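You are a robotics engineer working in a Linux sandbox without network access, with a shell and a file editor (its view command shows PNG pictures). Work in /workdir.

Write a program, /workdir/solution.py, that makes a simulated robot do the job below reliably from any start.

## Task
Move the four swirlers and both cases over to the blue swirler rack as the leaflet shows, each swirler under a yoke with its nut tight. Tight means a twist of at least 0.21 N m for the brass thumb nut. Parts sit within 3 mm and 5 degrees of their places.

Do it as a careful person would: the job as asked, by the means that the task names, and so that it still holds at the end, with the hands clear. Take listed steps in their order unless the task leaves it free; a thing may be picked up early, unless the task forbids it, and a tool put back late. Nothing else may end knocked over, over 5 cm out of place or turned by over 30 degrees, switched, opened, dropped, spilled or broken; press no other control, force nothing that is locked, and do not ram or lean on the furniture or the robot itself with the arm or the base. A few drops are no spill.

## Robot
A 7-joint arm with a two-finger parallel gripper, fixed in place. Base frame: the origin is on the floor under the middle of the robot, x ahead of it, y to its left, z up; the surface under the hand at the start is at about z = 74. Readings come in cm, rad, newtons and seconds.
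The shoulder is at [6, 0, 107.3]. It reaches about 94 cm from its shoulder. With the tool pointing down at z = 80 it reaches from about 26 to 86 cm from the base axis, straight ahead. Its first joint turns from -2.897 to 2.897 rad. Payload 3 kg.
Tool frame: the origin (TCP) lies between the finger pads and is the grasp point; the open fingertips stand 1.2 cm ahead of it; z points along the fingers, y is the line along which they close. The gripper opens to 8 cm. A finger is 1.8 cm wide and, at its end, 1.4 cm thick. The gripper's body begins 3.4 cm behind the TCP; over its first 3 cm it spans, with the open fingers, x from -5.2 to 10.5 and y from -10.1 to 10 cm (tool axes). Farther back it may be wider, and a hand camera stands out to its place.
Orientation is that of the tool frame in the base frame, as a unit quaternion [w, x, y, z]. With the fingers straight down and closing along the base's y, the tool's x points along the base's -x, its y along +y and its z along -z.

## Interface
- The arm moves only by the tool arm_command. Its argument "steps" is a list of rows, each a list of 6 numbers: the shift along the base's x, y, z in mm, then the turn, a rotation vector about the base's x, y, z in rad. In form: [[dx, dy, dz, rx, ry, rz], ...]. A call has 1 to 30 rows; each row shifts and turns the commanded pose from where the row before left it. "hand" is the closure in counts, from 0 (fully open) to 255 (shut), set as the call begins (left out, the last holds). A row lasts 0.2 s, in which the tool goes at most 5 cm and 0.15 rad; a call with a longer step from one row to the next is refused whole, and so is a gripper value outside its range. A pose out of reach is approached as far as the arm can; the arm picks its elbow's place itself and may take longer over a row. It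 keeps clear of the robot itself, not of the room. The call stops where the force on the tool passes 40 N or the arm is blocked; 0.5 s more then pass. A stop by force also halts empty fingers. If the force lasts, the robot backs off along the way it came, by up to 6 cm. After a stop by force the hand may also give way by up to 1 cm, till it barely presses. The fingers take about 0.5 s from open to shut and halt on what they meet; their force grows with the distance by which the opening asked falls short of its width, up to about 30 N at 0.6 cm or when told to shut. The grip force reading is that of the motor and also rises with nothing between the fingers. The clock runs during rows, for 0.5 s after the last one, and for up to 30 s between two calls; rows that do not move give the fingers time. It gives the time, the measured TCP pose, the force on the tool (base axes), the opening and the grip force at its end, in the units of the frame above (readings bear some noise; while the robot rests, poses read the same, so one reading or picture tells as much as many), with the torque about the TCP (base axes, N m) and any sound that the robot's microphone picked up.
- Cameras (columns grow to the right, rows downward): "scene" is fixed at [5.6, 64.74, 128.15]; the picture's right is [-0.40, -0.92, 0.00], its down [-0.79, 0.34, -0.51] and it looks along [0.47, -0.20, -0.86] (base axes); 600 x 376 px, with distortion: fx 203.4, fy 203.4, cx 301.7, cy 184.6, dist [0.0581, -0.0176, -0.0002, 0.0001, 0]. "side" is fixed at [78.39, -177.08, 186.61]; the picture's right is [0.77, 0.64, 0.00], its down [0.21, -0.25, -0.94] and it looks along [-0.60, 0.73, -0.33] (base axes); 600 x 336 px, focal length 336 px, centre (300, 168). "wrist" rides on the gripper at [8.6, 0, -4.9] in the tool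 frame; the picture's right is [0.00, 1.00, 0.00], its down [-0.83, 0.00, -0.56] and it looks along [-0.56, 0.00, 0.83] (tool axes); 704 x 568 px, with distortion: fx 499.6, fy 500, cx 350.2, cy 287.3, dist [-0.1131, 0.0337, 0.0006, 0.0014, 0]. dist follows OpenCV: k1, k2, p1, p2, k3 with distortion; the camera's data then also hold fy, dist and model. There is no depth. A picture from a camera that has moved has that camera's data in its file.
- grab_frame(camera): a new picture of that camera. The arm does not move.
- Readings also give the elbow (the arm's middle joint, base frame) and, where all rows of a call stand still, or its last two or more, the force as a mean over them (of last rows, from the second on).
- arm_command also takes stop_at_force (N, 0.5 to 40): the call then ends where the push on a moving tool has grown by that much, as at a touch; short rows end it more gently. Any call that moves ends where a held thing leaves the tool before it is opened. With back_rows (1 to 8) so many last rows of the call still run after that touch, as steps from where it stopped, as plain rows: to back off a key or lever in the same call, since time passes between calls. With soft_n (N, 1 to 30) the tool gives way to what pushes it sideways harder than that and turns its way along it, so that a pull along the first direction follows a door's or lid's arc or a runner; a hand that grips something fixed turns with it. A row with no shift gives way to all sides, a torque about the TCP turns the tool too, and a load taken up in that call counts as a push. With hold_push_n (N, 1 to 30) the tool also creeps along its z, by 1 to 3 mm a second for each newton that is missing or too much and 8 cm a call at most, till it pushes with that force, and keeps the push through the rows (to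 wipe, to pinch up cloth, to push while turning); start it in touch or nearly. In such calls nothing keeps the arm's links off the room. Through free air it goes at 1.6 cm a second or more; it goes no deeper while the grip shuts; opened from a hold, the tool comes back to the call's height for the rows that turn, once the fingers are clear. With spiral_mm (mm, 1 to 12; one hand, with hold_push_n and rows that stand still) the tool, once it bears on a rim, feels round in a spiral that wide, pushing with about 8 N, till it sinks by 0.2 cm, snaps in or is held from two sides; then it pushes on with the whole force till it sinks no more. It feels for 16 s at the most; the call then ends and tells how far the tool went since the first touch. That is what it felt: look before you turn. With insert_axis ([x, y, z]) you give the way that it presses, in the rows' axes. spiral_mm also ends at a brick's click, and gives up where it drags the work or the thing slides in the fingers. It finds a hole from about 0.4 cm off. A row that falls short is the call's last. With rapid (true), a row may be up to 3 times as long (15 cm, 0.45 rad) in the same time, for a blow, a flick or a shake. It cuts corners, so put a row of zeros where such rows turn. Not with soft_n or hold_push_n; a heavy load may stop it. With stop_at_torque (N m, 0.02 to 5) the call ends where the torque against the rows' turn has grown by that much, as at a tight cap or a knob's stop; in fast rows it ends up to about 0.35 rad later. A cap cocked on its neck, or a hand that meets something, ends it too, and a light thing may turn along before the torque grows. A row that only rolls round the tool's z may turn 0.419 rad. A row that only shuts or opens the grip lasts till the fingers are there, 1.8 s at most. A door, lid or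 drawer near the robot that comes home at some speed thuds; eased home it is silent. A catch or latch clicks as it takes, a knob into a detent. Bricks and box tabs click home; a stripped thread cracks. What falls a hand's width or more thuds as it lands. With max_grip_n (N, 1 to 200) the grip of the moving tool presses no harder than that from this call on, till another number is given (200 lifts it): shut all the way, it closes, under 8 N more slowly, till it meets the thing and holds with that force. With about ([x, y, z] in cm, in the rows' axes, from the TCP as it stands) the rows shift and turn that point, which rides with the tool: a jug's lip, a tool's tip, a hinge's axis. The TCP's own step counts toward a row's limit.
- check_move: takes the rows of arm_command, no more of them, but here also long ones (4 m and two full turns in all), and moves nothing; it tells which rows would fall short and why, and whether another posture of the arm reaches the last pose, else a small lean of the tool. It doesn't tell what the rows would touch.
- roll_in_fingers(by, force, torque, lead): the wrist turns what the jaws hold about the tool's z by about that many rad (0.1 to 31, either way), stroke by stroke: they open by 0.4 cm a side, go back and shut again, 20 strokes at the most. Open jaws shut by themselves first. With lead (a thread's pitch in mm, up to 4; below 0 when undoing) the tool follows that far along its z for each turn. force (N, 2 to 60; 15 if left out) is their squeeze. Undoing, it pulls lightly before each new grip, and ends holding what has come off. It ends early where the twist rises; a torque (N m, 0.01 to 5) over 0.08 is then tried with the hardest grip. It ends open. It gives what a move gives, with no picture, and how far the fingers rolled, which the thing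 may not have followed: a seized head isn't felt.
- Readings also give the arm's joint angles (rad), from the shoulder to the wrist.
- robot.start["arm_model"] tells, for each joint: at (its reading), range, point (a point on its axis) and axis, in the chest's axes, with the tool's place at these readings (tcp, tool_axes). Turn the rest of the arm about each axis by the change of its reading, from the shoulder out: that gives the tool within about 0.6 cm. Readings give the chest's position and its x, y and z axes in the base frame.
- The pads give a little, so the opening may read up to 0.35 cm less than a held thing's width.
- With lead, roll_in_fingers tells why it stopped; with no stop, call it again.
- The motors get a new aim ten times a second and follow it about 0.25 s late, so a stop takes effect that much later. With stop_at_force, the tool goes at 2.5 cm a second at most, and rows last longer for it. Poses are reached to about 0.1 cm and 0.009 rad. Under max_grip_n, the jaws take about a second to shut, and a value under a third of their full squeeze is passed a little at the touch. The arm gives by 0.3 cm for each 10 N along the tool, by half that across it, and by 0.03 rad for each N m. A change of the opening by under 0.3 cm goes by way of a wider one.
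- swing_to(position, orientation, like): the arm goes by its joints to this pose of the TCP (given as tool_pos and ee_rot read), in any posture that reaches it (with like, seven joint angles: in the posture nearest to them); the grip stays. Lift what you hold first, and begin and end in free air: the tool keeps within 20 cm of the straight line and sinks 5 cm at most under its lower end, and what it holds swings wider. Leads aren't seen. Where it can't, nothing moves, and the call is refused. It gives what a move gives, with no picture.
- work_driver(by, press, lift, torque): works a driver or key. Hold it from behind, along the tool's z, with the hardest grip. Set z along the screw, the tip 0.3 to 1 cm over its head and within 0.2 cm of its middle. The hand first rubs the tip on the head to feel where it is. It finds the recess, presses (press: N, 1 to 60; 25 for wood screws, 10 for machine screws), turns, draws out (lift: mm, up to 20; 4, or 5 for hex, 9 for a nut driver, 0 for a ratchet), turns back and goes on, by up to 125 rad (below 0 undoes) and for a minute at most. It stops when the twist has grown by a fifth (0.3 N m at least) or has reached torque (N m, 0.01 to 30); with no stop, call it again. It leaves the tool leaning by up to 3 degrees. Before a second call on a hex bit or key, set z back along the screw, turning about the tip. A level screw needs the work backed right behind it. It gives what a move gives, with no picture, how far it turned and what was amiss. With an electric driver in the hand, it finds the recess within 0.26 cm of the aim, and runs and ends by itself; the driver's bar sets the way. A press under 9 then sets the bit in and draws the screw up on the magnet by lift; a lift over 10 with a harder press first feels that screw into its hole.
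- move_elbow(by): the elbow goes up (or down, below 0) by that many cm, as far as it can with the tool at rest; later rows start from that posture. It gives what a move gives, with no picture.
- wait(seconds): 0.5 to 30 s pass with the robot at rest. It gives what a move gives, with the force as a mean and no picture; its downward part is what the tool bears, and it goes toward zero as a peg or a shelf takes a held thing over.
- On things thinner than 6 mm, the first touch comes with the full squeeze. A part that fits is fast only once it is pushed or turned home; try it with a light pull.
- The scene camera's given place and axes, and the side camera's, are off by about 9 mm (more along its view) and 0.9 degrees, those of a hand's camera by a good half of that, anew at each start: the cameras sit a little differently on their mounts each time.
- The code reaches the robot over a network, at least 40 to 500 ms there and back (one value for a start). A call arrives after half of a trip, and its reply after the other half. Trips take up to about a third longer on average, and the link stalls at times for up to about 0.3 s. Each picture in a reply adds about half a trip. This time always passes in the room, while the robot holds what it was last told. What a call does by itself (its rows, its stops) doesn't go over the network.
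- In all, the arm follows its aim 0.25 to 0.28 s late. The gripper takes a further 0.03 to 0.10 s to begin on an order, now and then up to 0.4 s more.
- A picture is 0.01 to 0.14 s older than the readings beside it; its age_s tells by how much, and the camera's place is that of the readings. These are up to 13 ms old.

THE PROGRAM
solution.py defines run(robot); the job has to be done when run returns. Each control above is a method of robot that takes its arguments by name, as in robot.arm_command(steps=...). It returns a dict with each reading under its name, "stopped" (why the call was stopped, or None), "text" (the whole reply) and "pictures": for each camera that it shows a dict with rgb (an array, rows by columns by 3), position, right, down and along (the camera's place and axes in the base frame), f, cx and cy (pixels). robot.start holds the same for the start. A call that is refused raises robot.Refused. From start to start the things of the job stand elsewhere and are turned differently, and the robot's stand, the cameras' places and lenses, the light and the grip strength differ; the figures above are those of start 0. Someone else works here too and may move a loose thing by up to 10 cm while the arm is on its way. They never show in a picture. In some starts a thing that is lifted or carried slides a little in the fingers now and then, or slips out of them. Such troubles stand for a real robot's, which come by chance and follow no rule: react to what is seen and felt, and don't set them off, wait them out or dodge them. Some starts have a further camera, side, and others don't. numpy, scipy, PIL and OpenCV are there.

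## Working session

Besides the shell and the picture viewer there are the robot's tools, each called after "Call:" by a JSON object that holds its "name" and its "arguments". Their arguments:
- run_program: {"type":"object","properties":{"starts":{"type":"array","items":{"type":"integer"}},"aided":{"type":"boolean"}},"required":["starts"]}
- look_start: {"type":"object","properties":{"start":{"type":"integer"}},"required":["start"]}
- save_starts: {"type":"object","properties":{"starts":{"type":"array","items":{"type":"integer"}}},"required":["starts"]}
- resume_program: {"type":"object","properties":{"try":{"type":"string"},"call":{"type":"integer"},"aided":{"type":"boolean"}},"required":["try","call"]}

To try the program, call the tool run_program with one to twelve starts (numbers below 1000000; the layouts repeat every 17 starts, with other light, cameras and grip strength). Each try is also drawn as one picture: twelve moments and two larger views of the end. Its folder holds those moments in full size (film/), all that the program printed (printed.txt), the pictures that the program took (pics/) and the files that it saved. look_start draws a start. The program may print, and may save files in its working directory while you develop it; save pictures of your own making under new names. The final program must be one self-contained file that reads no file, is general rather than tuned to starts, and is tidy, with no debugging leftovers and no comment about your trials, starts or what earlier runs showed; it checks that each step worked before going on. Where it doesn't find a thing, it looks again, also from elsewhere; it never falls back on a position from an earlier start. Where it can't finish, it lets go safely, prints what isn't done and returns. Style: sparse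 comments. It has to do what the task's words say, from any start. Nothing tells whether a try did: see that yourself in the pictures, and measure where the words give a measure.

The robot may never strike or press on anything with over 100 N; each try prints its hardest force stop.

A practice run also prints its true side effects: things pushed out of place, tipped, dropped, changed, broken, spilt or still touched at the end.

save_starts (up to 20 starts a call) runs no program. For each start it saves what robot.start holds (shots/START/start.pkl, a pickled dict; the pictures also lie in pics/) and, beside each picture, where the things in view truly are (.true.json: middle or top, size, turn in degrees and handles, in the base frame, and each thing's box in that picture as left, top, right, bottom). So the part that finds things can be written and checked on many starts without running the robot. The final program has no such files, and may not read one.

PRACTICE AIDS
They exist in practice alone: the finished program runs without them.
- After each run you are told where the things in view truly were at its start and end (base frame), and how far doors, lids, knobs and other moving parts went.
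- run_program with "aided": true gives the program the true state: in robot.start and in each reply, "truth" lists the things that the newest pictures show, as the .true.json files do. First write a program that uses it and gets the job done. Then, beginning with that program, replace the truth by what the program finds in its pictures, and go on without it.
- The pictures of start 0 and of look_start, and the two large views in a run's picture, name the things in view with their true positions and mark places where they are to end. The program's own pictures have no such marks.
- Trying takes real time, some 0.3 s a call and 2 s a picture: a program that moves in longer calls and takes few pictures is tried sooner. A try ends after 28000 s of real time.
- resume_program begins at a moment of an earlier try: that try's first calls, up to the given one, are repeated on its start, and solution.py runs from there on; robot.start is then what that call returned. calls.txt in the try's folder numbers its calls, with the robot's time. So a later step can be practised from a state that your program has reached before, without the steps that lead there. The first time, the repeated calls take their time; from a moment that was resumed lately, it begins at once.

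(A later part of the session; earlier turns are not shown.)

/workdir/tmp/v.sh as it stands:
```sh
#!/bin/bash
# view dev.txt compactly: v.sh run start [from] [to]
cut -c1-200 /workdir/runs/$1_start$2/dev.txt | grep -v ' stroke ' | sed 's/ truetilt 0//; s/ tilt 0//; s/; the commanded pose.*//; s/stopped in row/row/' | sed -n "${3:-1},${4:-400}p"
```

```bash
cd /workdir && cat src/a_base.py src/b_parts.py
```

```text
"""Loads the swirler rack: swirlers, yokes, nuts, cases. Lengths are in cm, poses are 4x4 matrices."""
import copy
import itertools
from functools import cached_property, partial

import cv2
import numpy as np
from scipy.optimize import least_squares
from scipy.sparse.csgraph import dijkstra
from scipy.spatial.transform import Rotation

TABLE_Z = 74.0
SHOULDER = np.array([6.0, 0.0, 107.3])
CAMERA = np.array([8.6, 0.0, -4.9])

# The rack's frame lies on the table: x runs from the red pocket to the white one, y to the studs.
SEATS = (10.2, 3.4, -3.4, -10.2)
POCKETS = {"pin case": -17.2, "target case": 17.2}
POST_Y, PLATE_Z, POST_Z, YOKE_Z, THREAD_Z, STUD_Z = 5.2, 1.5, 4.5, 5.5, 6.2, 6.9
DOTS = np.array([[x, side * POST_Y + 0.3 * (-1) ** i, 2.75] for side in (-1, 1)
                 for i, x in enumerate((-12.4, -7.6, -6.0, -0.8, 1.0, 6.8, 12.4))])


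class Trouble(Exception):
    """A step did not work."""


# ---------------------------------------------------------------- geometry

def pose(at=(0, 0, 0), turn=(0, 0, 0)):
    T = np.eye(4)
    T[:3, :3] = Rotation.from_rotvec(np.array(turn, float)).as_matrix()
    T[:3, 3] = at
    return T


def level(x=0.0, y=0.0, z=0.0, yaw=0.0):
    return pose((x, y, z), (0, 0, yaw))


UP = np.array([0.0, 0.0, 1.0])
DOWN = pose(turn=(0, np.pi, 0))
inv = np.linalg.inv
norm = np.linalg.norm


def apply(T, points):
    return np.asarray(points, float) @ T[:3, :3].T + T[:3, 3]


def nudged(T, shift=(0, 0, 0), turn=(0, 0, 0)):
    """T shifted, and turned about its own origin, in the base's axes."""
    N = pose(turn=turn) @ T
    N[:3, 3] = T[:3, 3] + shift
    return N


def turn_between(A, B):
    return Rotation.from_matrix(B[:3, :3] @ A[:3, :3].T).as_rotvec()


def apart(A, B):
    return norm(A[:2, 3] - B[:2, 3])


def wrap(angle, period=2 * np.pi):
    return (angle + period / 2) % period - period / 2


def yaw_of(T):
    return np.arctan2(T[1, 0] - T[0, 1], T[0, 0] + T[1, 1])


def tilt_of(T):
    return np.arccos(np.clip(T[2, 2], -1, 1))


def bearing(point):
    return np.arctan2(point[1] - SHOULDER[1], point[0] - SHOULDER[0])


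def span(low, high, step):
    return np.linspace(low, high, int(np.ceil((high - low) / step - 1e-6)) + 1)


def lattice(*axes):
    return np.stack(np.meshgrid(*axes, indexing="ij"), -1).reshape(-1, len(axes)).astype(float)


def unit(vectors):
    return vectors / (norm(vectors, axis=-1, keepdims=True) + 1e-9)


def square(half, step):
    return lattice(span(-half, half, step), span(-half, half, step), [0])


def finger(opening, side):
    """Points of one finger in the tool's frame."""
    x, share, z = lattice(span(-0.9, 0.9, 0.6), (0, 0.5, 1), span(-3.4, 1.2, 0.5)).T
    inner, outer = (np.interp(z, (-2.8, -0.7, 1.2), ys) for ys in ((1, 0, 0), (2.7, 1.55, 1.4)))
    return np.c_[x, side * (opening / 2 + inner + share * (outer - inner)), z]


# ---------------------------------------------------------------- pictures

def sample(image, uv):
    flat = np.asarray(uv, np.float32).reshape(-1, 2)
    rows = np.resize(flat, (len(flat) // 1024 + 1, 1024, 2))
    out = cv2.remap(image, rows, None, cv2.INTER_LINEAR, borderMode=cv2.BORDER_CONSTANT)
    return out.reshape(-1, *image.shape[2:])[:len(flat)].reshape(*np.shape(uv)[:-1], *image.shape[2:])


class Shot:
    """A picture with its camera; mount corrects the camera's given place."""

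    def __init__(self, data, mount=np.eye(4), tool=None, opening=8.0):
        self.rgb = np.asarray(data["rgb"], np.float32)
        self.given = pose(data["position"])
        axes = np.array([data["right"], data["down"], data["along"]], float).T
        self.given[:3, :3] = Rotation.from_matrix(axes).as_matrix()
        self.T = self.given @ mount
        self.focal = np.array([data["f"], data.get("fy", data["f"])], float)
        self.centre = np.array([data["cx"], data["cy"]], float)
        self.dist = np.array(data.get("dist", np.zeros(5)), float)
        self.tool, self.opening = tool, opening

    def project(self, points, T=None):
        T = self.T if T is None else T
        q = (np.asarray(points) - T[:3, 3]) @ T[:3, :3]
        depth = np.maximum(q[..., 2], 0.5)
        x, y = q[..., 0] / depth, q[..., 1] / depth
        k1, k2, p1, p2, k3 = self.dist
        r = np.minimum(x * x + y * y, 3.0)
        gain = 1 + r * (k1 + r * (k2 + r * k3)) + 2 * (p1 * y + p2 * x)
        return np.stack([x * gain + p2 * r, y * gain + p1 * r], -1) * self.focal + self.centre

    def on_plane(self, uv, z):
        flat = (np.reshape(uv, (-1, 1, 2)) - self.centre) / self.focal
        flat = cv2.undistortPoints(flat, np.eye(3), self.dist).reshape(-1, 2)
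        rays = np.c_[flat, np.ones(len(flat))] @ self.T[:3, :3].T
        return self.T[:3, 3] + rays * (z - self.T[2, 3]) / np.minimum(rays[:, 2:], -0.05)

    def outline(self, points):
        mask = np.zeros(self.rgb.shape[:2], np.uint8)
        uv = np.clip(self.project(points), -5000, 5000).astype(np.int32)
        return cv2.fillConvexPoly(mask, cv2.convexHull(uv), 1)

    @cached_property
    def blue(self):
        red, green, blue = cv2.split(cv2.GaussianBlur(self.rgb, (0, 0), 0.7))
        return np.clip(((blue - np.maximum(red, green)) / (blue + 10) - 0.2) / 0.25, 0, 1)

    @cached_property
    def dots(self):
        """Middles of the small light spots that have blue all round them."""
        red = cv2.GaussianBlur(self.rgb[..., 0], (0, 0), 0.7)
        ground = cv2.morphologyEx(red, cv2.MORPH_OPEN, np.ones((27, 27), np.uint8))
        _, labels, stats, _ = cv2.connectedComponentsWithStats((red > 1.4 * ground + 28).astype(np.uint8))
        found = []
        for i, (x, y, w, h, area) in enumerate(stats):
            inside = 5 <= x <= red.shape[1] - w - 5 and 5 <= y <= red.shape[0] - h - 5
            if not (inside and 8 <= area <= 700 and area > 0.55 * w * h and max(w, h) < 2.3 * min(w, h)):
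                continue
            box = np.s_[y - 5:y + h + 5, x - 5:x + w + 5]
            away = cv2.distanceTransform((labels[box] != i).astype(np.uint8), cv2.DIST_L2, 3)
            rim = (away > 2.5) & (away < 4.5)
            if np.mean(self.blue[box][rim] > 0.15) > 0.95:
                weight = np.clip(red[box] - np.median(red[box][rim]) - 5, 0, None) * (away <= 2.5) + 1e-9
                rows, columns = np.mgrid[box]
                found.append([np.average(columns, weights=weight), np.average(rows, weights=weight)])
        return np.reshape(found, (-1, 2))

    @cached_property
    def free(self):
        """1 where the fingers don't block the view."""
        mask = np.pad(np.ones(np.subtract(self.rgb.shape[:2], 8), np.uint8), 4)
        for side in (-1, 1):
            covered = self.outline(apply(self.tool, finger(self.opening, side)))
            mask[cv2.dilate(covered, np.ones((9, 9), np.uint8)) > 0] = 0
        return mask

    @cached_property
    def slopes(self):
        smooth = cv2.GaussianBlur(self.rgb, (0, 0), 0.9)
        return cv2.Scharr(smooth, -1, 1, 0) / 32, cv2.Scharr(smooth, -1, 0, 1) / 32

    @cached_property
    def faint(self):
        """The least slope that counts as an edge."""
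        return 0.8 + 2.2 * np.percentile(norm(self.slopes[0][::3, ::3], axis=2), 40)

    @cached_property
    def edge_gaps(self):
        """For each of eight directions, every pixel's distance from an edge that faces that way."""
        dx, dy = self.slopes
        edges = cv2.Canny((50 * dx).astype(np.int16), (50 * dy).astype(np.int16),
                          30 * self.faint, 60 * self.faint, L2gradient=True) > 0
        facing = np.arctan2(2 * (dx * dy).sum(2), (dx * dx - dy * dy).sum(2)) / 2
        others = [~edges | (abs(wrap(facing - k * np.pi / 8, np.pi)) > 0.4) for k in range(8)]
        return np.array([cv2.distanceTransform(mask.astype(np.uint8), cv2.DIST_L2, 3) for mask in others])

    def across(self, points, tangents):
        """Pixels of edge points and the directions across the edges there."""
        uv = self.project(points)
        along = self.project(points + 0.01 * tangents) - uv
        return uv, unit(along[:, ::-1] * [1, -1])

    def find_edges(self, uv, normals, reach):
        """How far along each normal the likeliest edge lies, and how sure it is."""
        steps = np.arange(-np.ceil(reach) - 0.5, np.ceil(reach) + 0.6, 0.5)
        dx, dy = (sample(slope, uv[:, None] + steps[:, None] * normals[:, None]) for slope in self.slopes)
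        nx, ny = normals.T[:, :, None, None]
        slope, askew = norm(dx * nx + dy * ny, axis=2), norm(dx * ny - dy * nx, axis=2)[:, 1:-1]
        before, here, after = slope[:, :-2], slope[:, 1:-1], slope[:, 2:]
        peak = (here > before) & (here >= after) & (here > self.faint) & (askew < 0.6 * here)
        sure = peak * here / (here + 2 * self.faint)
        offset = steps[1:-1] + 0.25 * (after - before) / np.maximum(2 * here - before - after, 1e-6) * peak
        best = np.arange(len(uv)), (sure * np.exp(-(offset / reach) ** 2)).argmax(1)
        return offset[best], sure[best]

    def colours(self, table):
        """For each kind of part, 1 where the picture has its colour; table is the table's colour."""
        red, green, blue = cv2.split((cv2.GaussianBlur(self.rgb, (0, 0), 1.2) + 1) / np.float32(table))
        grey = (blue > 1.035 * red) & (blue < 1.45 * red) & (green < 1.17 * red) & (green > 0.9 * red)
        masks = {"swirler": grey & (red < 1.1) | (red < 0.55) & (abs(blue - red) < 0.25 * red),
                 "yoke": grey & (red < 0.58),
                 "nut": (blue < 0.76 * green) & (green > 0.6 * red) & (green < 1.15 * red),
                 "pin case": (green < 0.58 * red) & (blue > 0.72 * green) & (blue < 0.7 * red),
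                 "target case": grey & (red > 0.6) | (self.rgb.min(2) > 245),
                 "pot": (red < 0.45) & (abs(blue - red) < 0.25 * red),
                 "table": (abs(blue / red - 0.94) < 0.1) & (abs(green / red - 0.98) < 0.05) & (red > 0.5)}
        return {kind: np.float32(mask) for kind, mask in masks.items()}


# ---------------------------------------------------------------- the rack

def rack_guesses(shot):
    """(score, place) for the blue patches of the rack's size within reach."""
    axis = np.arange(-100.0, 101.0)
    cells = lattice(axis, axis, [TABLE_Z + 2])
    plan = sample(shot.blue, shot.project(cells)).reshape(len(axis), -1)
    x, y = np.mgrid[-26:27, -26:27]
    score = np.zeros_like(plan)
    for yaw in np.arange(0, np.pi, np.pi / 24):
        c, s = np.cos(yaw), np.sin(yaw)
        out = np.maximum(abs(c * x + s * y) - 20.5, abs(c * y - s * x) - 6.4)
        body, around = out < 0, (out > 1) & (out < 5)
        score = np.maximum(score, cv2.filter2D(plan, -1, body / body.sum() - 2 * around / around.sum()))
    score = score.ravel() * (norm(cells[:, :2] - SHOULDER[:2], axis=1) < 85)
    guesses = []
    while score.max() > 0.12 and len(guesses) < 2:
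        place = cells[score.argmax()]
        guesses.append((score.max(), place))
        score[norm(cells - place, axis=1) < 25] = 0
    return guesses


def pair_dots(shot, rack, within):
    """Those of the rack's dots that the shot shows near their places, with their pixels."""
    if not len(shot.dots):
        return DOTS[:0], shot.dots
    seen = shot.on_plane(shot.dots, rack[2, 3] + DOTS[0, 2])
    gaps = norm(apply(rack, DOTS)[:, None] - seen, axis=2)
    near = gaps.min(1) < within
    return DOTS[near], shot.dots[gaps.argmin(1)[near]]


def lay_over(model, seen, z):
    """The level pose that best takes the model's points to the seen ones."""
    a, b = model[:, :2] @ [1, 1j], seen[:, :2] @ [1, 1j]
    yaw = np.angle(np.vdot(a - a.mean(), b - b.mean()))
    at = b.mean() - a.mean() * np.exp(1j * yaw)
    return level(at.real, at.imag, z, yaw)


def fit_rack(shot, rack, steps):
    """The rack's pose from its dots, paired ever more closely, and the number of them."""
    for within in steps:
        model, uv = pair_dots(shot, rack, within)
        if len(model) < 3:
            return rack, 0
        rack = lay_over(model, shot.on_plane(uv, rack[2, 3] + DOTS[0, 2]), rack[2, 3])
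    return rack, len(model)


def match_rack(shot, z, within):
    """The rack's pose from its pattern of dots, wherever it is in the shot, or None."""
    if len(shot.dots) < 8:
        return None
    seen = shot.on_plane(shot.dots, z + DOTS[0, 2])
    lengths = norm(seen[:, None] - seen, axis=2)
    tries = []
    for pair in itertools.combinations(DOTS, 2):
        length = norm(pair[0] - pair[1])
        for ends in np.argwhere(abs(lengths - length) < within) if 10 < length < 16 else ():
            rack = lay_over(np.array(pair), seen[ends], z)
            gaps = norm(apply(rack, DOTS)[:, None] - seen, axis=2).min(1)
            if apply(inv(rack), SHOULDER)[1] < 0:
                tries.append((np.minimum(gaps, 1.5 * within).sum(), rack))
    if not tries:
        return None
    rack, count = fit_rack(shot, min(tries, key=lambda t: t[0])[1], (1.5 * within, within))
    return rack if count >= 8 else None


def calibrate(shots, rack):
    """The hand camera's error on its mount and the rack's pose, from the dots in several views."""
    owns = [match_rack(shot, rack[2, 3], 0.6) for shot in shots]
    pairs = [pair_dots(shot, own, 0.6) if own is not None and apart(own, rack) < 3 else pair_dots(shot, rack, 0)
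             for shot, own in zip(shots, owns)]

    def misses(x):
        mount, T, jitter = pose(x[:3], x[3:6]), level(*x[6:10]), x[10:].reshape(-1, 2, 3)
        pixels = [shot.project(apply(T, model), shot.given @ mount @ pose(0.01 * shift, 0.0003 * turn)) - uv
                  for shot, (model, uv), (shift, turn) in zip(shots, pairs, jitter)]
        return np.r_[x[:3] / 0.5, x[3:6] / 0.01, x[10:], np.concatenate(pixels).ravel() / 0.1]

    x = np.r_[np.zeros(6), rack[:3, 3], yaw_of(rack), np.zeros(6 * len(shots))]
    for within in (0.3, 0.1, 0.1):
        x = least_squares(misses, x, loss="soft_l1", f_scale=3, x_scale="jac", max_nfev=25).x
        mount, rack = pose(x[:3], x[3:6]), level(*x[6:10])
        for shot in shots:
            shot.T = shot.given @ mount
        pairs = [pair_dots(shot, rack, within) for shot in shots]
    if sum(len(uv) >= 6 for _, uv in pairs) < 5 or np.median(abs(misses(x))) > 3:
        raise Trouble("the hand camera could not be calibrated on the rack")
    return mount, rack


# ---------------------------------------------------------------- shapes

def block(half_x, half_y, foot, top, x=0.0, y=0.0):
    return x, y, half_x, half_y, 0.0, foot, top


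def disc(radius, foot, top, x=0.0, y=0.0):
    return x, y, 0.0, 0.0, radius, foot, top


def beyond(a, b):
    return np.hypot(np.maximum(a, 0), np.maximum(b, 0)) + np.minimum(np.maximum(a, b), 0)


def rim(x, y, half_x, half_y, radius, z, step):
    """Points round a level outline, and their outward normals."""
    if radius:
        normals = np.exp(1j * span(0, 2 * np.pi, min(step / radius, 0.4))[1:])
        points = radius * normals
    else:
        sides = [(1j ** k, out + 1j * t) for k, (out, half) in enumerate([(half_x, half_y), (half_y, half_x)] * 2)
                 for t in span(0.2 - half, half - 0.2, step)]
        normals, points = np.array([(normal, normal * point) for normal, point in sides]).T
    return (np.c_[x + points.real, y + points.imag, np.full(len(points), z)],
            np.c_[normals.real, normals.imag, np.zeros(len(points))])


class Shape:
    """Upright blocks and discs, less some holes; marks are outlines drawn on it."""

    def __init__(self, solids, holes=(), marks=(), step=0.3):
        self.prisms, self.count = np.array([*solids, *holes], np.float32), len(solids)
        self.marks, self.step = marks, step
        x, y, half_x, half_y, radius, foot, top = np.array(solids).T
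        self.low = np.array([(x - half_x - radius).min(), (y - half_y - radius).min(), foot.min()])
        self.high = np.array([(x + half_x + radius).max(), (y + half_y + radius).max(), top.max()])
        self.middle = (self.low + self.high) / 2

    def distance(self, points, within=np.inf):
        """Signed distance from the surface; above within it is only a lower bound."""
        gaps = np.maximum(self.low - points, points - self.high).max(-1)
        near = gaps < within
        px, py, pz = np.float32(points[near].T[..., None])
        x, y, half_x, half_y, radius, foot, top = self.prisms.T
        each = beyond(beyond(abs(px - x) - half_x, abs(py - y) - half_y) - radius, np.maximum(foot - pz, pz - top))
        gaps[near] = np.maximum(each[:, :self.count].min(1), -each[:, self.count:].min(1, initial=np.inf))
        return gaps

    @cached_property
    def inside(self):
        points = lattice(*(span(low + 0.2, high - 0.2, 2 * self.step) for low, high in zip(self.low, self.high)))
        return points[self.distance(points) < -0.15]

    @cached_property
    def stencils(self):
        """Filters that answer to the shape's plan, turned in steps, on a half-centimetre grid."""
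        axis = np.arange(-9, 9.1, 0.5)
        cells = lattice(axis, axis, [0.4 * self.high[2]]).reshape(len(axis), -1, 3)
        plans = [self.distance(apply(level(yaw=yaw), cells)) for yaw in np.arange(0, np.pi, np.pi / 18)]
        masks = [(plan < 0.1, (plan > 0.7) & (plan < 2.2)) for plan in plans]
        return [body / body.sum() - around / around.sum() for body, around in masks]

    @cached_property
    def creases(self):
        """Rows of point, tangent and outward direction along the sharp edges and marks."""
        rows = []
        for *plan, foot, top in self.prisms:
            for z in (foot, top):
                points, normals = rim(*plan, z, self.step)
                ways = np.array([a * normals + b * UP for a in (-1, 1) for b in (-1, 1)])
                solid = self.distance(points + 0.02 * ways) < 0
                outward = -(ways * solid[..., None]).sum(0)
                rows += list(np.stack([points, np.cross(UP, normals), outward], 1)[solid.sum(0) % 2 == 1])
            x, y, half_x, half_y, radius = plan
            for a, b, z in () if radius else lattice((-1, 1), (-1, 1), span(foot, top, self.step)[1:-1]):
                rows.append([(x + a * half_x, y + b * half_y, z), UP, (a, b, 0)])
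        for *plan, _, top in self.marks:
            rows += [[point, np.cross(UP, normal), UP] for point, normal in zip(*rim(*plan, top, self.step))]
        return np.array(rows)

    def edges(self, eye):
        """Points and tangents of the edges that can be seen from eye."""
        rows = [self.creases]
        for x, y, _, _, radius, foot, top in self.prisms[:self.count]:
            toward = complex(eye[0] - x, eye[1] - y)
            for side in (-1, 1) if 0 < radius < 0.7 * abs(toward) else ():
                out = np.exp(1j * (np.angle(toward) + side * np.arccos(radius / abs(toward))))
                rows.append([[(x + radius * out.real, y + radius * out.imag, z), UP, (out.real, out.imag, 0)]
                             for z in span(foot + 0.15, top - 0.15, self.step)])
        points, tangents, outward = np.concatenate(rows).transpose(1, 0, 2)
        seen = ~self.hides(points + 0.015 * outward, eye)
        return points[seen], tangents[seen]

    def hides(self, points, eye, depth=0.0):
        way = points + np.geomspace(0.05, 12, 22)[:, None, None] * unit(eye - points)
        return (self.distance(way, 0) < -depth).any(0)


CASE = [block(3.4, 2.1, 0, 3), block(3.46, 2.16, 2.65, 3.75)]
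SHAPES = {
    "swirler": Shape([disc(2.4, 0, 2.8), disc(1.28, 1, 6.17)], [disc(0.84, -1, 6.171)], [disc(2.12, 2.8, 2.8)]),
    "yoke": Shape([disc(1.9, 0, 1), block(POST_Y, 0.63, 0, 1), disc(1, 0, 1, -POST_Y), disc(1, 0, 1, POST_Y)],
                  [disc(radius, -0.001, 1.001, x) for radius, x in ((1.42, 0), (0.54, -POST_Y), (0.54, POST_Y))]),
    "nut": Shape([disc(1.355, 0.53, 1.6), disc(0.8, 0, 1)], [disc(0.46, -0.001, 1.601)], step=0.15),
    "pin case": Shape(CASE, marks=[block(0.68, 1.85, 3.8, 3.8)]),
    "target case": Shape(CASE, marks=[block(0.68, 1.85, 3.8, 3.8)]),
}
RACK = Shape([block(20.5, 6.4, 0, PLATE_Z)] + [block(13.3, 1, 0, 2.7, 0, y) for y in (-POST_Y, POST_Y)]
             + [block(2.68, 3.98, 0, 2.5, x) for x in POCKETS.values()]
             + [prism for x in SEATS for prism in (disc(2.9, 0, 2.5, x), disc(0.8, 0, POST_Z, x, -POST_Y),
                                                   disc(0.8, 0, POST_Z, x, POST_Y), disc(0.4, 0, 6, x, -POST_Y),
                                                   disc(0.4, 0, STUD_Z, x, POST_Y))],
             [block(2.28, 3.58, PLATE_Z, 2.6, x) for x in POCKETS.values()] + [disc(2.5, PLATE_Z, 2.6, x) for x in SEATS])
# The riser under the leaflet and the wall behind it, in the rack's frame.
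BACKDROP = Shape([block(22.3, 10, 0, 4.15, 0, 20.2), block(100, 5, 0, 100, 0, 34.8)])
LEAFLET = Shape([block(21, 14.85, -0.2, 0, 0, 14.85)], marks=[block(20, 13.85, 0, 0, 0, 14.85)], step=0.8)
LEAFLET_ROOM = Shape([block(21.1, 15, -1.2, 0.1, 0, 14.85)])
POT_FOOT, POT = Shape([disc(4, 0, 1)]), Shape([disc(5, 0, 10.5)])
PEDESTAL = Shape([disc(12.5, 0, 125, SHOULDER[0])])

COUNTS = {"swirler": 4, "yoke": 4, "nut": 4, "pin case": 1, "target case": 1}
ROUND, GREY = {"swirler", "nut"}, {"swirler", "yoke", "target case"}
QUARTER = np.pi / 2


class Body:
    def __init__(self, shape, T, kind=None, score=0.0):
        self.shape, self.T, self.kind, self.score = shape, T, kind, score
        self.place = None

    @property
    def placed(self):
        return self.place is not None

    @property
    def points(self):
        return apply(self.T, self.shape.creases[:, 0])

    @property
    def middle(self):
        return apply(self.T, self.shape.middle)

    def distance(self, points, within=np.inf):
        return self.shape.distance(apply(inv(self.T), points), within)

    def silhouette(self, shot):
        return np.max([shot.outline(apply(self.T, np.r_[rim(*plan, foot, 1)[0], rim(*plan, top, 1)[0]]))
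                       for *plan, foot, top in self.shape.prisms[:self.shape.count]], axis=0)


# ---------------------------------------------------------------- finding parts

ON_TABLE = np.array([1.0, 1.0, 0, 0, 0, 0.2])
ANYHOW = np.array([0.5, 0.5, 0.5, 0.2, 0.2, 0.2])


def in_view(shot, points, others):
    seen = sample(shot.free, shot.project(points)) > 0
    for body in others:
        into = inv(body.T)
        seen[seen] = ~body.shape.hides(apply(into, points[seen]), apply(into, shot.T[:3, 3]), 0.05)
    return seen


def edges_in(shot, shape, T):
    points, tangents = shape.edges(apply(inv(T), shot.T[:3, 3]))
    return apply(T, points), tangents @ T[:3, :3].T


def pixels_per_cm(shot, T):
    return shot.focal[0] / max(apply(inv(shot.T), T[:3, 3])[2], 5)


def search(shot, shape, poses, shifts, slack=0.3):
    """The one of the poses, shifted by one of the shifts, whose edges lie nearest to the picture's."""
    best = (np.inf, poses[0])
    height, width = shot.free.shape
    for T in poses:
        points, tangents = (rows[::2] for rows in edges_in(shot, shape, T))
        if not len(points):
            continue
        nx, ny = shot.across(points, tangents)[1].T
        facing = np.round(np.arctan2(ny, nx) * 8 / np.pi).astype(int) % 8
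        u, v = np.clip(shot.project(points + shifts[:, None]).round(), 0, (width - 1, height - 1)).astype(int).T
        gaps = shot.edge_gaps[facing[:, None], v, u] / (slack * pixels_per_cm(shot, T))
        costs = np.where(shot.free[v, u], np.minimum(gaps, 1), 0.7).mean(0)
        if costs.min() < best[0]:
            best = costs.min(), nudged(T, shifts[costs.argmin()])
    return best


def fit(shots, shape, T, spread, frame=None, others=(), reach=0.3, start=None):
    """T moved onto the pictures' edges; spread tells how freely it may shift and turn in frame."""
    frame = pose(T[:3, 3]) if frame is None else frame
    own, x = inv(frame) @ T, np.zeros(6)
    if start is not None:
        T, change = start, inv(frame) @ start @ inv(own)
        x = np.r_[change[:3, 3], turn_between(np.eye(4), change)] / spread
    for share in (1, 0.7, 0.45, 0.3, 0.2):
        rows = []
        for shot in shots:
            points, tangents = edges_in(shot, shape, T)
            seen = in_view(shot, points, others)
            if seen.sum() < 12:
                continue
            uv, normals = shot.across(points[seen], tangents[seen])
            within = max(share * reach * pixels_per_cm(shot, T), 2)
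            moved = [shot.project(apply(frame @ pose(d[:3], d[3:]) @ inv(frame), points[seen])) for d in 1e-4 * np.eye(6)]
            slopes = ((moved - uv) * normals).sum(2).T * 1e4 * spread
            offsets, sure = shot.find_edges(uv, normals, within)
            rows.append(np.c_[slopes, offsets + slopes @ x, sure, np.full(len(uv), within)])
        if not rows:
            break
        rows = np.concatenate(rows)
        slopes, (offsets, sure, within) = rows[:, :6], rows[:, 6:].T
        for _ in range(4):
            weights = 0.5 * sure / (1 + ((offsets - slopes @ x) / (0.4 * within)) ** 2)
            x = np.linalg.solve(slopes.T * weights @ slopes + np.eye(6), slopes.T * weights @ offsets)
        T = frame @ pose(*(x * spread).reshape(2, 3)) @ own
    return T


def likeness(shot, colour, shape, T, others=()):
    """How well the picture shows the shape at T, and the share of it that is in view, both from 0 to 1."""
    points, tangents = edges_in(shot, shape, T)
    seen, inside = in_view(shot, points, others), apply(T, shape.inside)
    inside = inside[in_view(shot, inside, others)]
    if seen.sum() < 12 or not len(inside):
        return 0.0, 0.0
    within = max(0.06 * pixels_per_cm(shot, T), 1.3)
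    offsets, sure = shot.find_edges(*shot.across(points[seen], tangents[seen]), within)
    coloured = min(sample(colour, shot.project(inside)).mean() / 0.6, 1)
    return np.mean((sure > 0) & (abs(offsets) < within)) * coloured, seen.mean()


def spots(shot, colour, shape, frame, half):
    """(score, point) on the plane of frame, within half of its origin, for colour patches of the shape's size."""
    xs, ys = (np.arange(-h, h + 0.1, 0.5) for h in half)
    cells = apply(frame, lattice(xs, ys, [0]))
    plan = sample(colour, shot.project(cells + shape.middle)).reshape(len(xs), -1)
    score = np.max([cv2.filter2D(plan, -1, stencil) for stencil in shape.stencils], axis=0).ravel()
    found = []
    while score.max() > 0.25 and len(found) < 8:
        found.append((score.max(), cells[score.argmax()]))
        score[norm(cells - found[-1][1], axis=1) < 4] = 0
    return found


def fill(cells, worth, shape):
    """Distinct poses in which the shape takes in the most worth from a grid of cells, the best first."""
    def rated(at, turns):
        index = (points @ turns.as_matrix().transpose(0, 2, 1) + at[:, None] - cells[0]) / step + 0.5
        return worth[tuple(np.clip(index, 0, np.subtract(worth.shape, 1)).astype(int).T)].mean(0)

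    random, step = np.random.default_rng(0), norm(cells[1] - cells[0])
    points = random.permutation(np.r_[shape.inside, shape.creases[::4, 0] - 0.15 * shape.creases[::4, 2]])[:160] - shape.middle
    chances = np.maximum(worth.ravel() - 0.3, 1e-6) ** 2
    turns = Rotation.from_quat(random.normal(size=(20000, 4)))
    at = random.choice(cells, 20000, p=chances / chances.sum()) - turns.apply(random.choice(points, 20000))
    best = np.argsort(-rated(at, turns))[:120]
    for spread in np.geomspace(1, 0.1, 12):
        shifts, twists = spread * random.normal(size=(2, 4800, 3)) * (np.arange(4800)[:, None] % 40 > 0)
        at, turns = at[best.repeat(40)] + 0.6 * shifts, Rotation.from_rotvec(0.35 * twists) * turns[best.repeat(40)]
        scores = rated(at, turns)
        best = scores.reshape(120, 40).argmax(1) + 40 * np.arange(120)
    found = []
    for i in sorted(best[scores[best] > 0.2], key=lambda i: -scores[i]):
        T = pose(at[i], turns[i].as_rotvec()) @ pose(-shape.middle)
        if all(shape.distance(apply(inv(other) @ T, shape.creases[:, 0])).max() > 0.25 * shape.high[1] for other in found):
            found.append(T)
            yield T
```

```bash
cd /workdir && cat src/d_scene.py
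```

```text
# ---------------------------------------------------------------- the scene

FIELD = (58, 28)
SURE = 0.55
PAD = 0.3
# How freely a held part may have shifted and turned, in the tool's axes.
CLOSING = np.array([0.1, 0.08, 0.02, 0.01, 0.015, 0.08])
SLIDING = np.array([0.05, 0.04, 0.1, 0.01, 0.015, 0.08])
SWINGING = np.array([0.25, 0.05, 0.3, 0.03, 0.3, 0.15])


class Scene:
    """What is known of the table: the rack, the parts and what stands in the way."""

    def __init__(self, rack, shots):
        self.rack, self.frame = Body(RACK, rack), rack @ level(0, 2)
        self.parts, self.pots = [], []
        front = apply(rack, lattice(span(-25, 25, 1), span(-14, -8, 1), [0]))
        self.table = np.median(np.concatenate([sample(shot.rgb, shot.project(front))[in_view(shot, front, ())]
                                               for shot in shots]), axis=0)
        self.cells = apply(self.frame, lattice(*(span(-half, half, 1) for half in FIELD), [0]))
        self.bare = np.zeros(len(self.cells), bool)
        shifts = lattice(span(-4, 4, 0.2), span(-1, 1, 0.2), [0]) @ rack[:3, :3].T
        leaflet = search(shots[0], LEAFLET, [rack @ pose((0, 10.3, 4.1), (1.082, 0, 0))], shifts)[1]
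        self.leaflet = Body(LEAFLET_ROOM, fit(shots, LEAFLET, leaflet, 0.3 * ON_TABLE, reach=0.5))
        self.backdrop = Body(BACKDROP, rack)
        self.fixed = [self.rack, self.leaflet, self.backdrop, Body(PEDESTAL, np.eye(4))]

    @property
    def z(self):
        return self.frame[2, 3]

    @property
    def plan(self):
        return np.float32(self.bare).reshape(2 * FIELD[0] + 1, -1)

    def bodies(self, but=None):
        return [body for body in self.fixed + self.pots + self.parts if body is not but]

    def found(self):
        return [part for part in self.parts if part.score]

    def screens(self, part):
        """The bodies that may hide some of the part."""
        return self.fixed[:3] + [p for p in self.found() if p is not part and apart(p.T, part.T) < 14]

    def loose(self, kind):
        return [part for part in self.found() if part.kind == kind and not part.placed]

    def stands(self, part):
        """Whether a part stands upright on the table."""
        return tilt_of(part.T) < 0.1 and abs(part.points[:, 2].max() - self.z - part.shape.high[2]) < 0.3

    def missing(self, kind):
        return COUNTS[kind] - sum(part.kind == kind for part in self.found())

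    def move_rack(self, T):
        for part in self.parts:
            if part.placed:
                part.T = T @ inv(self.rack.T) @ part.T
        self.rack.T = T

    def note(self, shot):
        """Takes in the rack's place and the bare table from a new picture."""
        shot.tints = shot.colours(self.table)
        self.bare |= sample(shot.tints["table"] * shot.free, shot.project(self.cells)) > 0.9
        rack, count = fit_rack(shot, self.rack.T, (0.6, 0.3, 0.12))
        if count >= 4:
            self.move_rack(rack)
        elif (rack := match_rack(shot, self.z, 0.2)) is not None:
            self.move_rack(rack)

    def rate(self, shot, part, T):
        return likeness(shot, shot.tints[part.kind], part.shape, T, self.screens(part))

    def track(self, shot, part):
        """Follows a part that lies near its last place; its score falls to 0 if it isn't there."""
        yaws = [0] if part.kind in ROUND and tilt_of(part.T) < 0.1 else span(-0.15, 0.15, 0.05)
        guess = search(shot, part.shape, [nudged(part.T, turn=yaw * UP) for yaw in yaws], square(1, 0.2))[1]
        fits = [fit([shot], part.shape, T, ON_TABLE, others=self.screens(part)) for T in (part.T, guess)]
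        score, T = max(((self.rate(shot, part, T)[0], T) for T in fits), key=lambda rated: rated[0])
        part.T, part.score = (T, score) if score > 0.8 * SURE else (part.T, 0.0)

    def in_place(self, shot, part, place):
        """Whether the picture shows a part at a place in the rack's frame; the part then counts as placed."""
        home = self.rack.T @ place
        T = fit([shot], part.shape, home, 0.2 * ON_TABLE, others=self.screens(part), reach=0.2)
        score = self.rate(shot, part, T)[0]
        part.place = None
        if score > 0.4 and apart(T, home) < 0.3 and norm(turn_between(T, home)) < 0.08:
            part.T, part.score, part.place = T, score, place
        dev("confirm", score, apart(T, home), part=part)
        return part.placed

    def track_held(self, shot, part, spread):
        """Follows a part that may have slid or swung in the fingers."""
        pads = shot.tool @ level(z=PAD)

        def best(xs, zs, pitches, spread):
            yaws = span(-0.18, 0.18, 0.03) if part.kind == "yoke" else [0]
            poses = [pads @ pose(turn=turn) @ inv(pads) @ part.T for turn in lattice([0], pitches, yaws)]
            guess = search(shot, part.shape, poses, lattice(xs, [0], zs) @ pads[:3, :3].T, 0.2)[1]
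            fits = [fit([shot], part.shape, part.T, spread, pads, start=T) for T in (part.T, guess)]
            rated = [(self.rate(shot, part, T), T) for T in fits]
            return max((((score - 0.4) * seen, score, T) for (score, seen), T in rated), key=lambda found: found[0])

        found = best(span(-0.15, 0.15, 0.15), span(-0.15, 0.6, 0.15), [0], spread)
        if found[1] < 0.72 and spread is not CLOSING:
            other = best(span(-0.75, 0.75, 0.15), span(-0.6, 1.05, 0.15), span(-0.56, 0.56, 0.07), SWINGING)
            if other[0] > 1.2 * max(found[0], 0) and other[1] > found[1] + 0.05:
                found = other
        _, part.score, part.T = found

    def discover(self, shot, kind):
        """Adds the parts of a kind that the picture shows standing on the table."""
        shape = SHAPES[kind]
        colour = shot.tints[kind] * shot.free * (1 - self.leaflet.silhouette(shot))
        yaws = [0] if kind in ROUND else np.arange(0, np.pi, np.pi / 30)
        shifts = square(1.25, 0.25) if shape.high[2] < 2 else square(2.7, 0.3)
        for _, spot in spots(shot, colour, shape, self.frame, FIELD):
            cost, T = search(shot, shape, [level(*spot, yaw) for yaw in yaws], shifts)
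            if cost < 0.7:
                T = fit([shot], shape, T, ON_TABLE)
                score, seen = likeness(shot, shot.tints[kind], shape, T, self.fixed[:3])
                self.admit(Body(shape, T, kind, score * min(seen + 0.1, 1)))

    def review(self, shots, near):
        """Follows the loose parts near a point; those that the pictures fail to show count as lost."""
        for part in [part for part in self.found() if not part.placed and norm(part.middle - near) < 16]:
            ratings = [self.rate(shot, part, part.T) for shot in shots]
            if max([score for score, seen in ratings if seen > 0.7], default=1) < SURE:
                self.track(shots[np.argmax(ratings, axis=0)[1]], part)

    def evidence(self, shot, kind):
        """1 where a picture has a kind's colour and nothing known explains that, -1 where it clearly lacks it."""
        def covered(bodies):
            mask = np.max([body.silhouette(shot) for body in [self.leaflet, *self.pots, *bodies]], axis=0)
            return cv2.dilate(mask, np.ones((5, 5), np.uint8))

        alike = [part for part in self.found() if part.kind == kind or {part.kind, kind} <= GREY]
        colour = cv2.morphologyEx(shot.tints[kind], cv2.MORPH_CLOSE, np.ones((9, 9), np.uint8))
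        return np.float32(shot.free * np.where(colour, 1 - 0.75 * covered(alike), covered(self.found()) - 1.0))

    def locate(self, shots, kind, near):
        """Adds a part that has fallen near a point, however it lies, from pictures taken all round it."""
        shape, axes = SHAPES[kind], (span(-15, 15, 0.3), span(-15, 15, 0.3), span(-0.6, 12, 0.3))
        cells = lattice(*axes) + [*near[:2], self.z]
        taken = np.min([body.distance(cells, 0) for body in self.fixed + self.pots + self.found()]
                       + [cells[:, 2] - self.z], axis=0) < -0.1
        table = cv2.morphologyEx(np.pad(self.plan, 13), cv2.MORPH_CLOSE, np.ones((25, 25), np.uint8))
        on_table = sample(table, (apply(inv(self.frame), cells)[:, :2] + FIELD + 13)[:, ::-1])
        worth = np.mean([sample(self.evidence(shot, kind), shot.project(cells)) for shot in shots], axis=0)
        worth = (np.minimum(worth, on_table) - 3 * taken).reshape([len(axis) for axis in axes])
        best = Body(shape, pose(near), kind)
        for T in itertools.islice(fill(cells, worth, shape), 25):
            best = max(best, self.settle(shots, Body(shape, T, kind)), key=lambda part: part.score)
            if best.score > 0.8:
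                break
        dev("locate", len(shots), best.score, part=best)
        self.admit(best)

    def settle(self, shots, part):
        """Fits a roughly known part to several pictures, and rates it."""
        if part.kind not in ROUND and tilt_of(part.T) > 1.9:
            part.T = part.T @ pose(2 * part.shape.middle, (np.pi, 0, 0))
        for reach in (0.6, 0.3):
            part.T = fit(shots, part.shape, part.T, ANYHOW, pose(part.middle), self.screens(part), reach)
        if part.kind in ROUND:
            part.T = part.T @ level(yaw=np.arctan2(part.T[2, 1], part.T[2, 0]))
        if self.stands(part):
            flat = level(*part.middle[:2], self.z, yaw_of(part.T))
            part.T = fit(shots, part.shape, flat, ON_TABLE, others=self.screens(part))
        scores, seen = np.transpose([self.rate(shot, part, part.T) for shot in shots])
        part.score = scores @ seen / max(seen.sum(), 1.5)
        return part

    def admit(self, new):
        """Takes in a part that is seen surely enough, in place of a lost one or of those that it overlaps."""
        same = [part for part in self.parts if part.kind == new.kind]
        rivals = [part for part in self.found() if part.distance(apply(new.T, new.shape.inside), 0).min() < -0.2]
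        if not rivals and len(same) == COUNTS[new.kind]:
            rivals = [min(same, key=lambda part: (part.placed, part.score, apart(part.T, new.T)))]
        if new.score > SURE and all(new.score > part.score and not part.placed for part in rivals):
            self.parts = [part for part in self.parts if part not in rivals] + [new]

    def discover_pots(self, shot):
        for score, spot in spots(shot, shot.tints["pot"] * shot.free, POT_FOOT, self.frame, FIELD):
            around = sample(shot.tints["table"], shot.project(spot + rim(0, 0, 0, 0, 6.5, 0, 1)[0])).mean()
            if score > 0.6 and around > 0.45 and all(body.distance(spot[None] + UP) > 3 for body in self.bodies()):
                self.pots.append(Body(POT, pose(spot)))

    def clearings(self, part, shun=None):
        """Places on the bare table with room round them, the roomiest and handiest first."""
        cells = self.cells[cv2.blur(self.plan, (11, 11), borderType=cv2.BORDER_CONSTANT).ravel() > 0.85]
        room = np.min([body.distance(cells + 0.5 * UP, 12) for body in self.bodies(part)], axis=0)
        worth = (np.minimum(room, 9) - 0.2 * abs(norm(cells[:, :2] - SHOULDER[:2], axis=1) - 55)
                 - 0.05 * norm(cells - part.middle, axis=1))
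        if shun:
            worth += np.minimum(norm(cells - shun.middle, axis=1), 28)
        found = []
        for cell in cells[np.argsort(-worth)]:
            if len(found) < 6 and all(norm(cell - other) > 5 for other in found):
                found.append(cell)
        return found
```

```bash
cd /workdir && tmp/v.sh 019 56 1 3000 | grep -E "twist|stroke|closed|TROUBLE" | awk '$1+0>400' | cut -c1-140 | head -120
```

```text
424s c281 p63 twist 0.32 -1.19 2.76 0.13 [1.00 0.20 0.90] None
434s c284 p63 twist 0.32 -1.19 2.74 0.29 [0.00 0.50 0.30] None
440s c287 p63 twist 0.30 -0.37 2.74 -0.06 [-0.20 0.60 0.80] row 11: the torque grew by the amount a
453s c299 p66 closed 2.71 21.30 [1.00 0.00 -0.30]
598s c379 p69 twist 0.32 -1.20 2.74 0.18 [-0.20 0.70 0.70] None
608s c382 p69 twist 0.32 -1.20 2.70 0.07 [-0.50 4.00 2.50] None
618s c385 p69 twist 0.30 -1.20 2.70 0.03 [-1.60 2.10 0.70] None
630s c388 p69 twist 0.28 -1.21 2.72 0.03 [-0.80 0.60 0.40] None
640s c391 p69 twist 0.26 -1.21 2.73 0.09 [-0.60 1.00 3.30] None
643s c393 p69 TROUBLE the nut did not come tight
665s c406 p71 twist 0.32 -1.20 2.75 -0.04 [0.20 0.10 0.00] None
677s c409 p71 twist 0.32 -1.20 2.77 0.08 [1.60 2.20 -0.10] None
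688s c412 p71 twist 0.30 -1.19 2.76 0.10 [-0.80 0.20 -0.30] None
693s c415 p71 twist 0.28 -0.17 2.70 -0.16 [-0.40 0.60 0.60] row 6: the torque grew by the amount as
707s c427 p74 closed 2.70 21.00 [0.00 -0.80 0.60]
855s c508 p77 twist 0.32 -0.48 2.69 0.11 [0.50 1.30 0.20] row 13: the torque grew by the amount a
879s c520 p80 closed 2.71 21.00 [0.20 0.60 0.10]
1035s c602 p83 twist 0.32 -1.20 2.74 0.14 [-2.40 3.90 0.00] None
1046s c605 p83 twist 0.32 -1.20 2.74 0.09 [0.30 0.20 0.40] None
1057s c608 p83 twist 0.30 -1.20 2.77 0.16 [-0.60 2.90 0.00] None
1062s c611 p83 twist 0.28 -0.20 2.72 -0.09 [-0.90 0.30 -0.10] row 6: the torque grew by the amount as
1076s c623 p86 closed 4.35 21.50 [0.40 0.20 -0.40]
1104s c642 p91 closed 4.37 20.70 [0.40 -0.80 -0.70]
```

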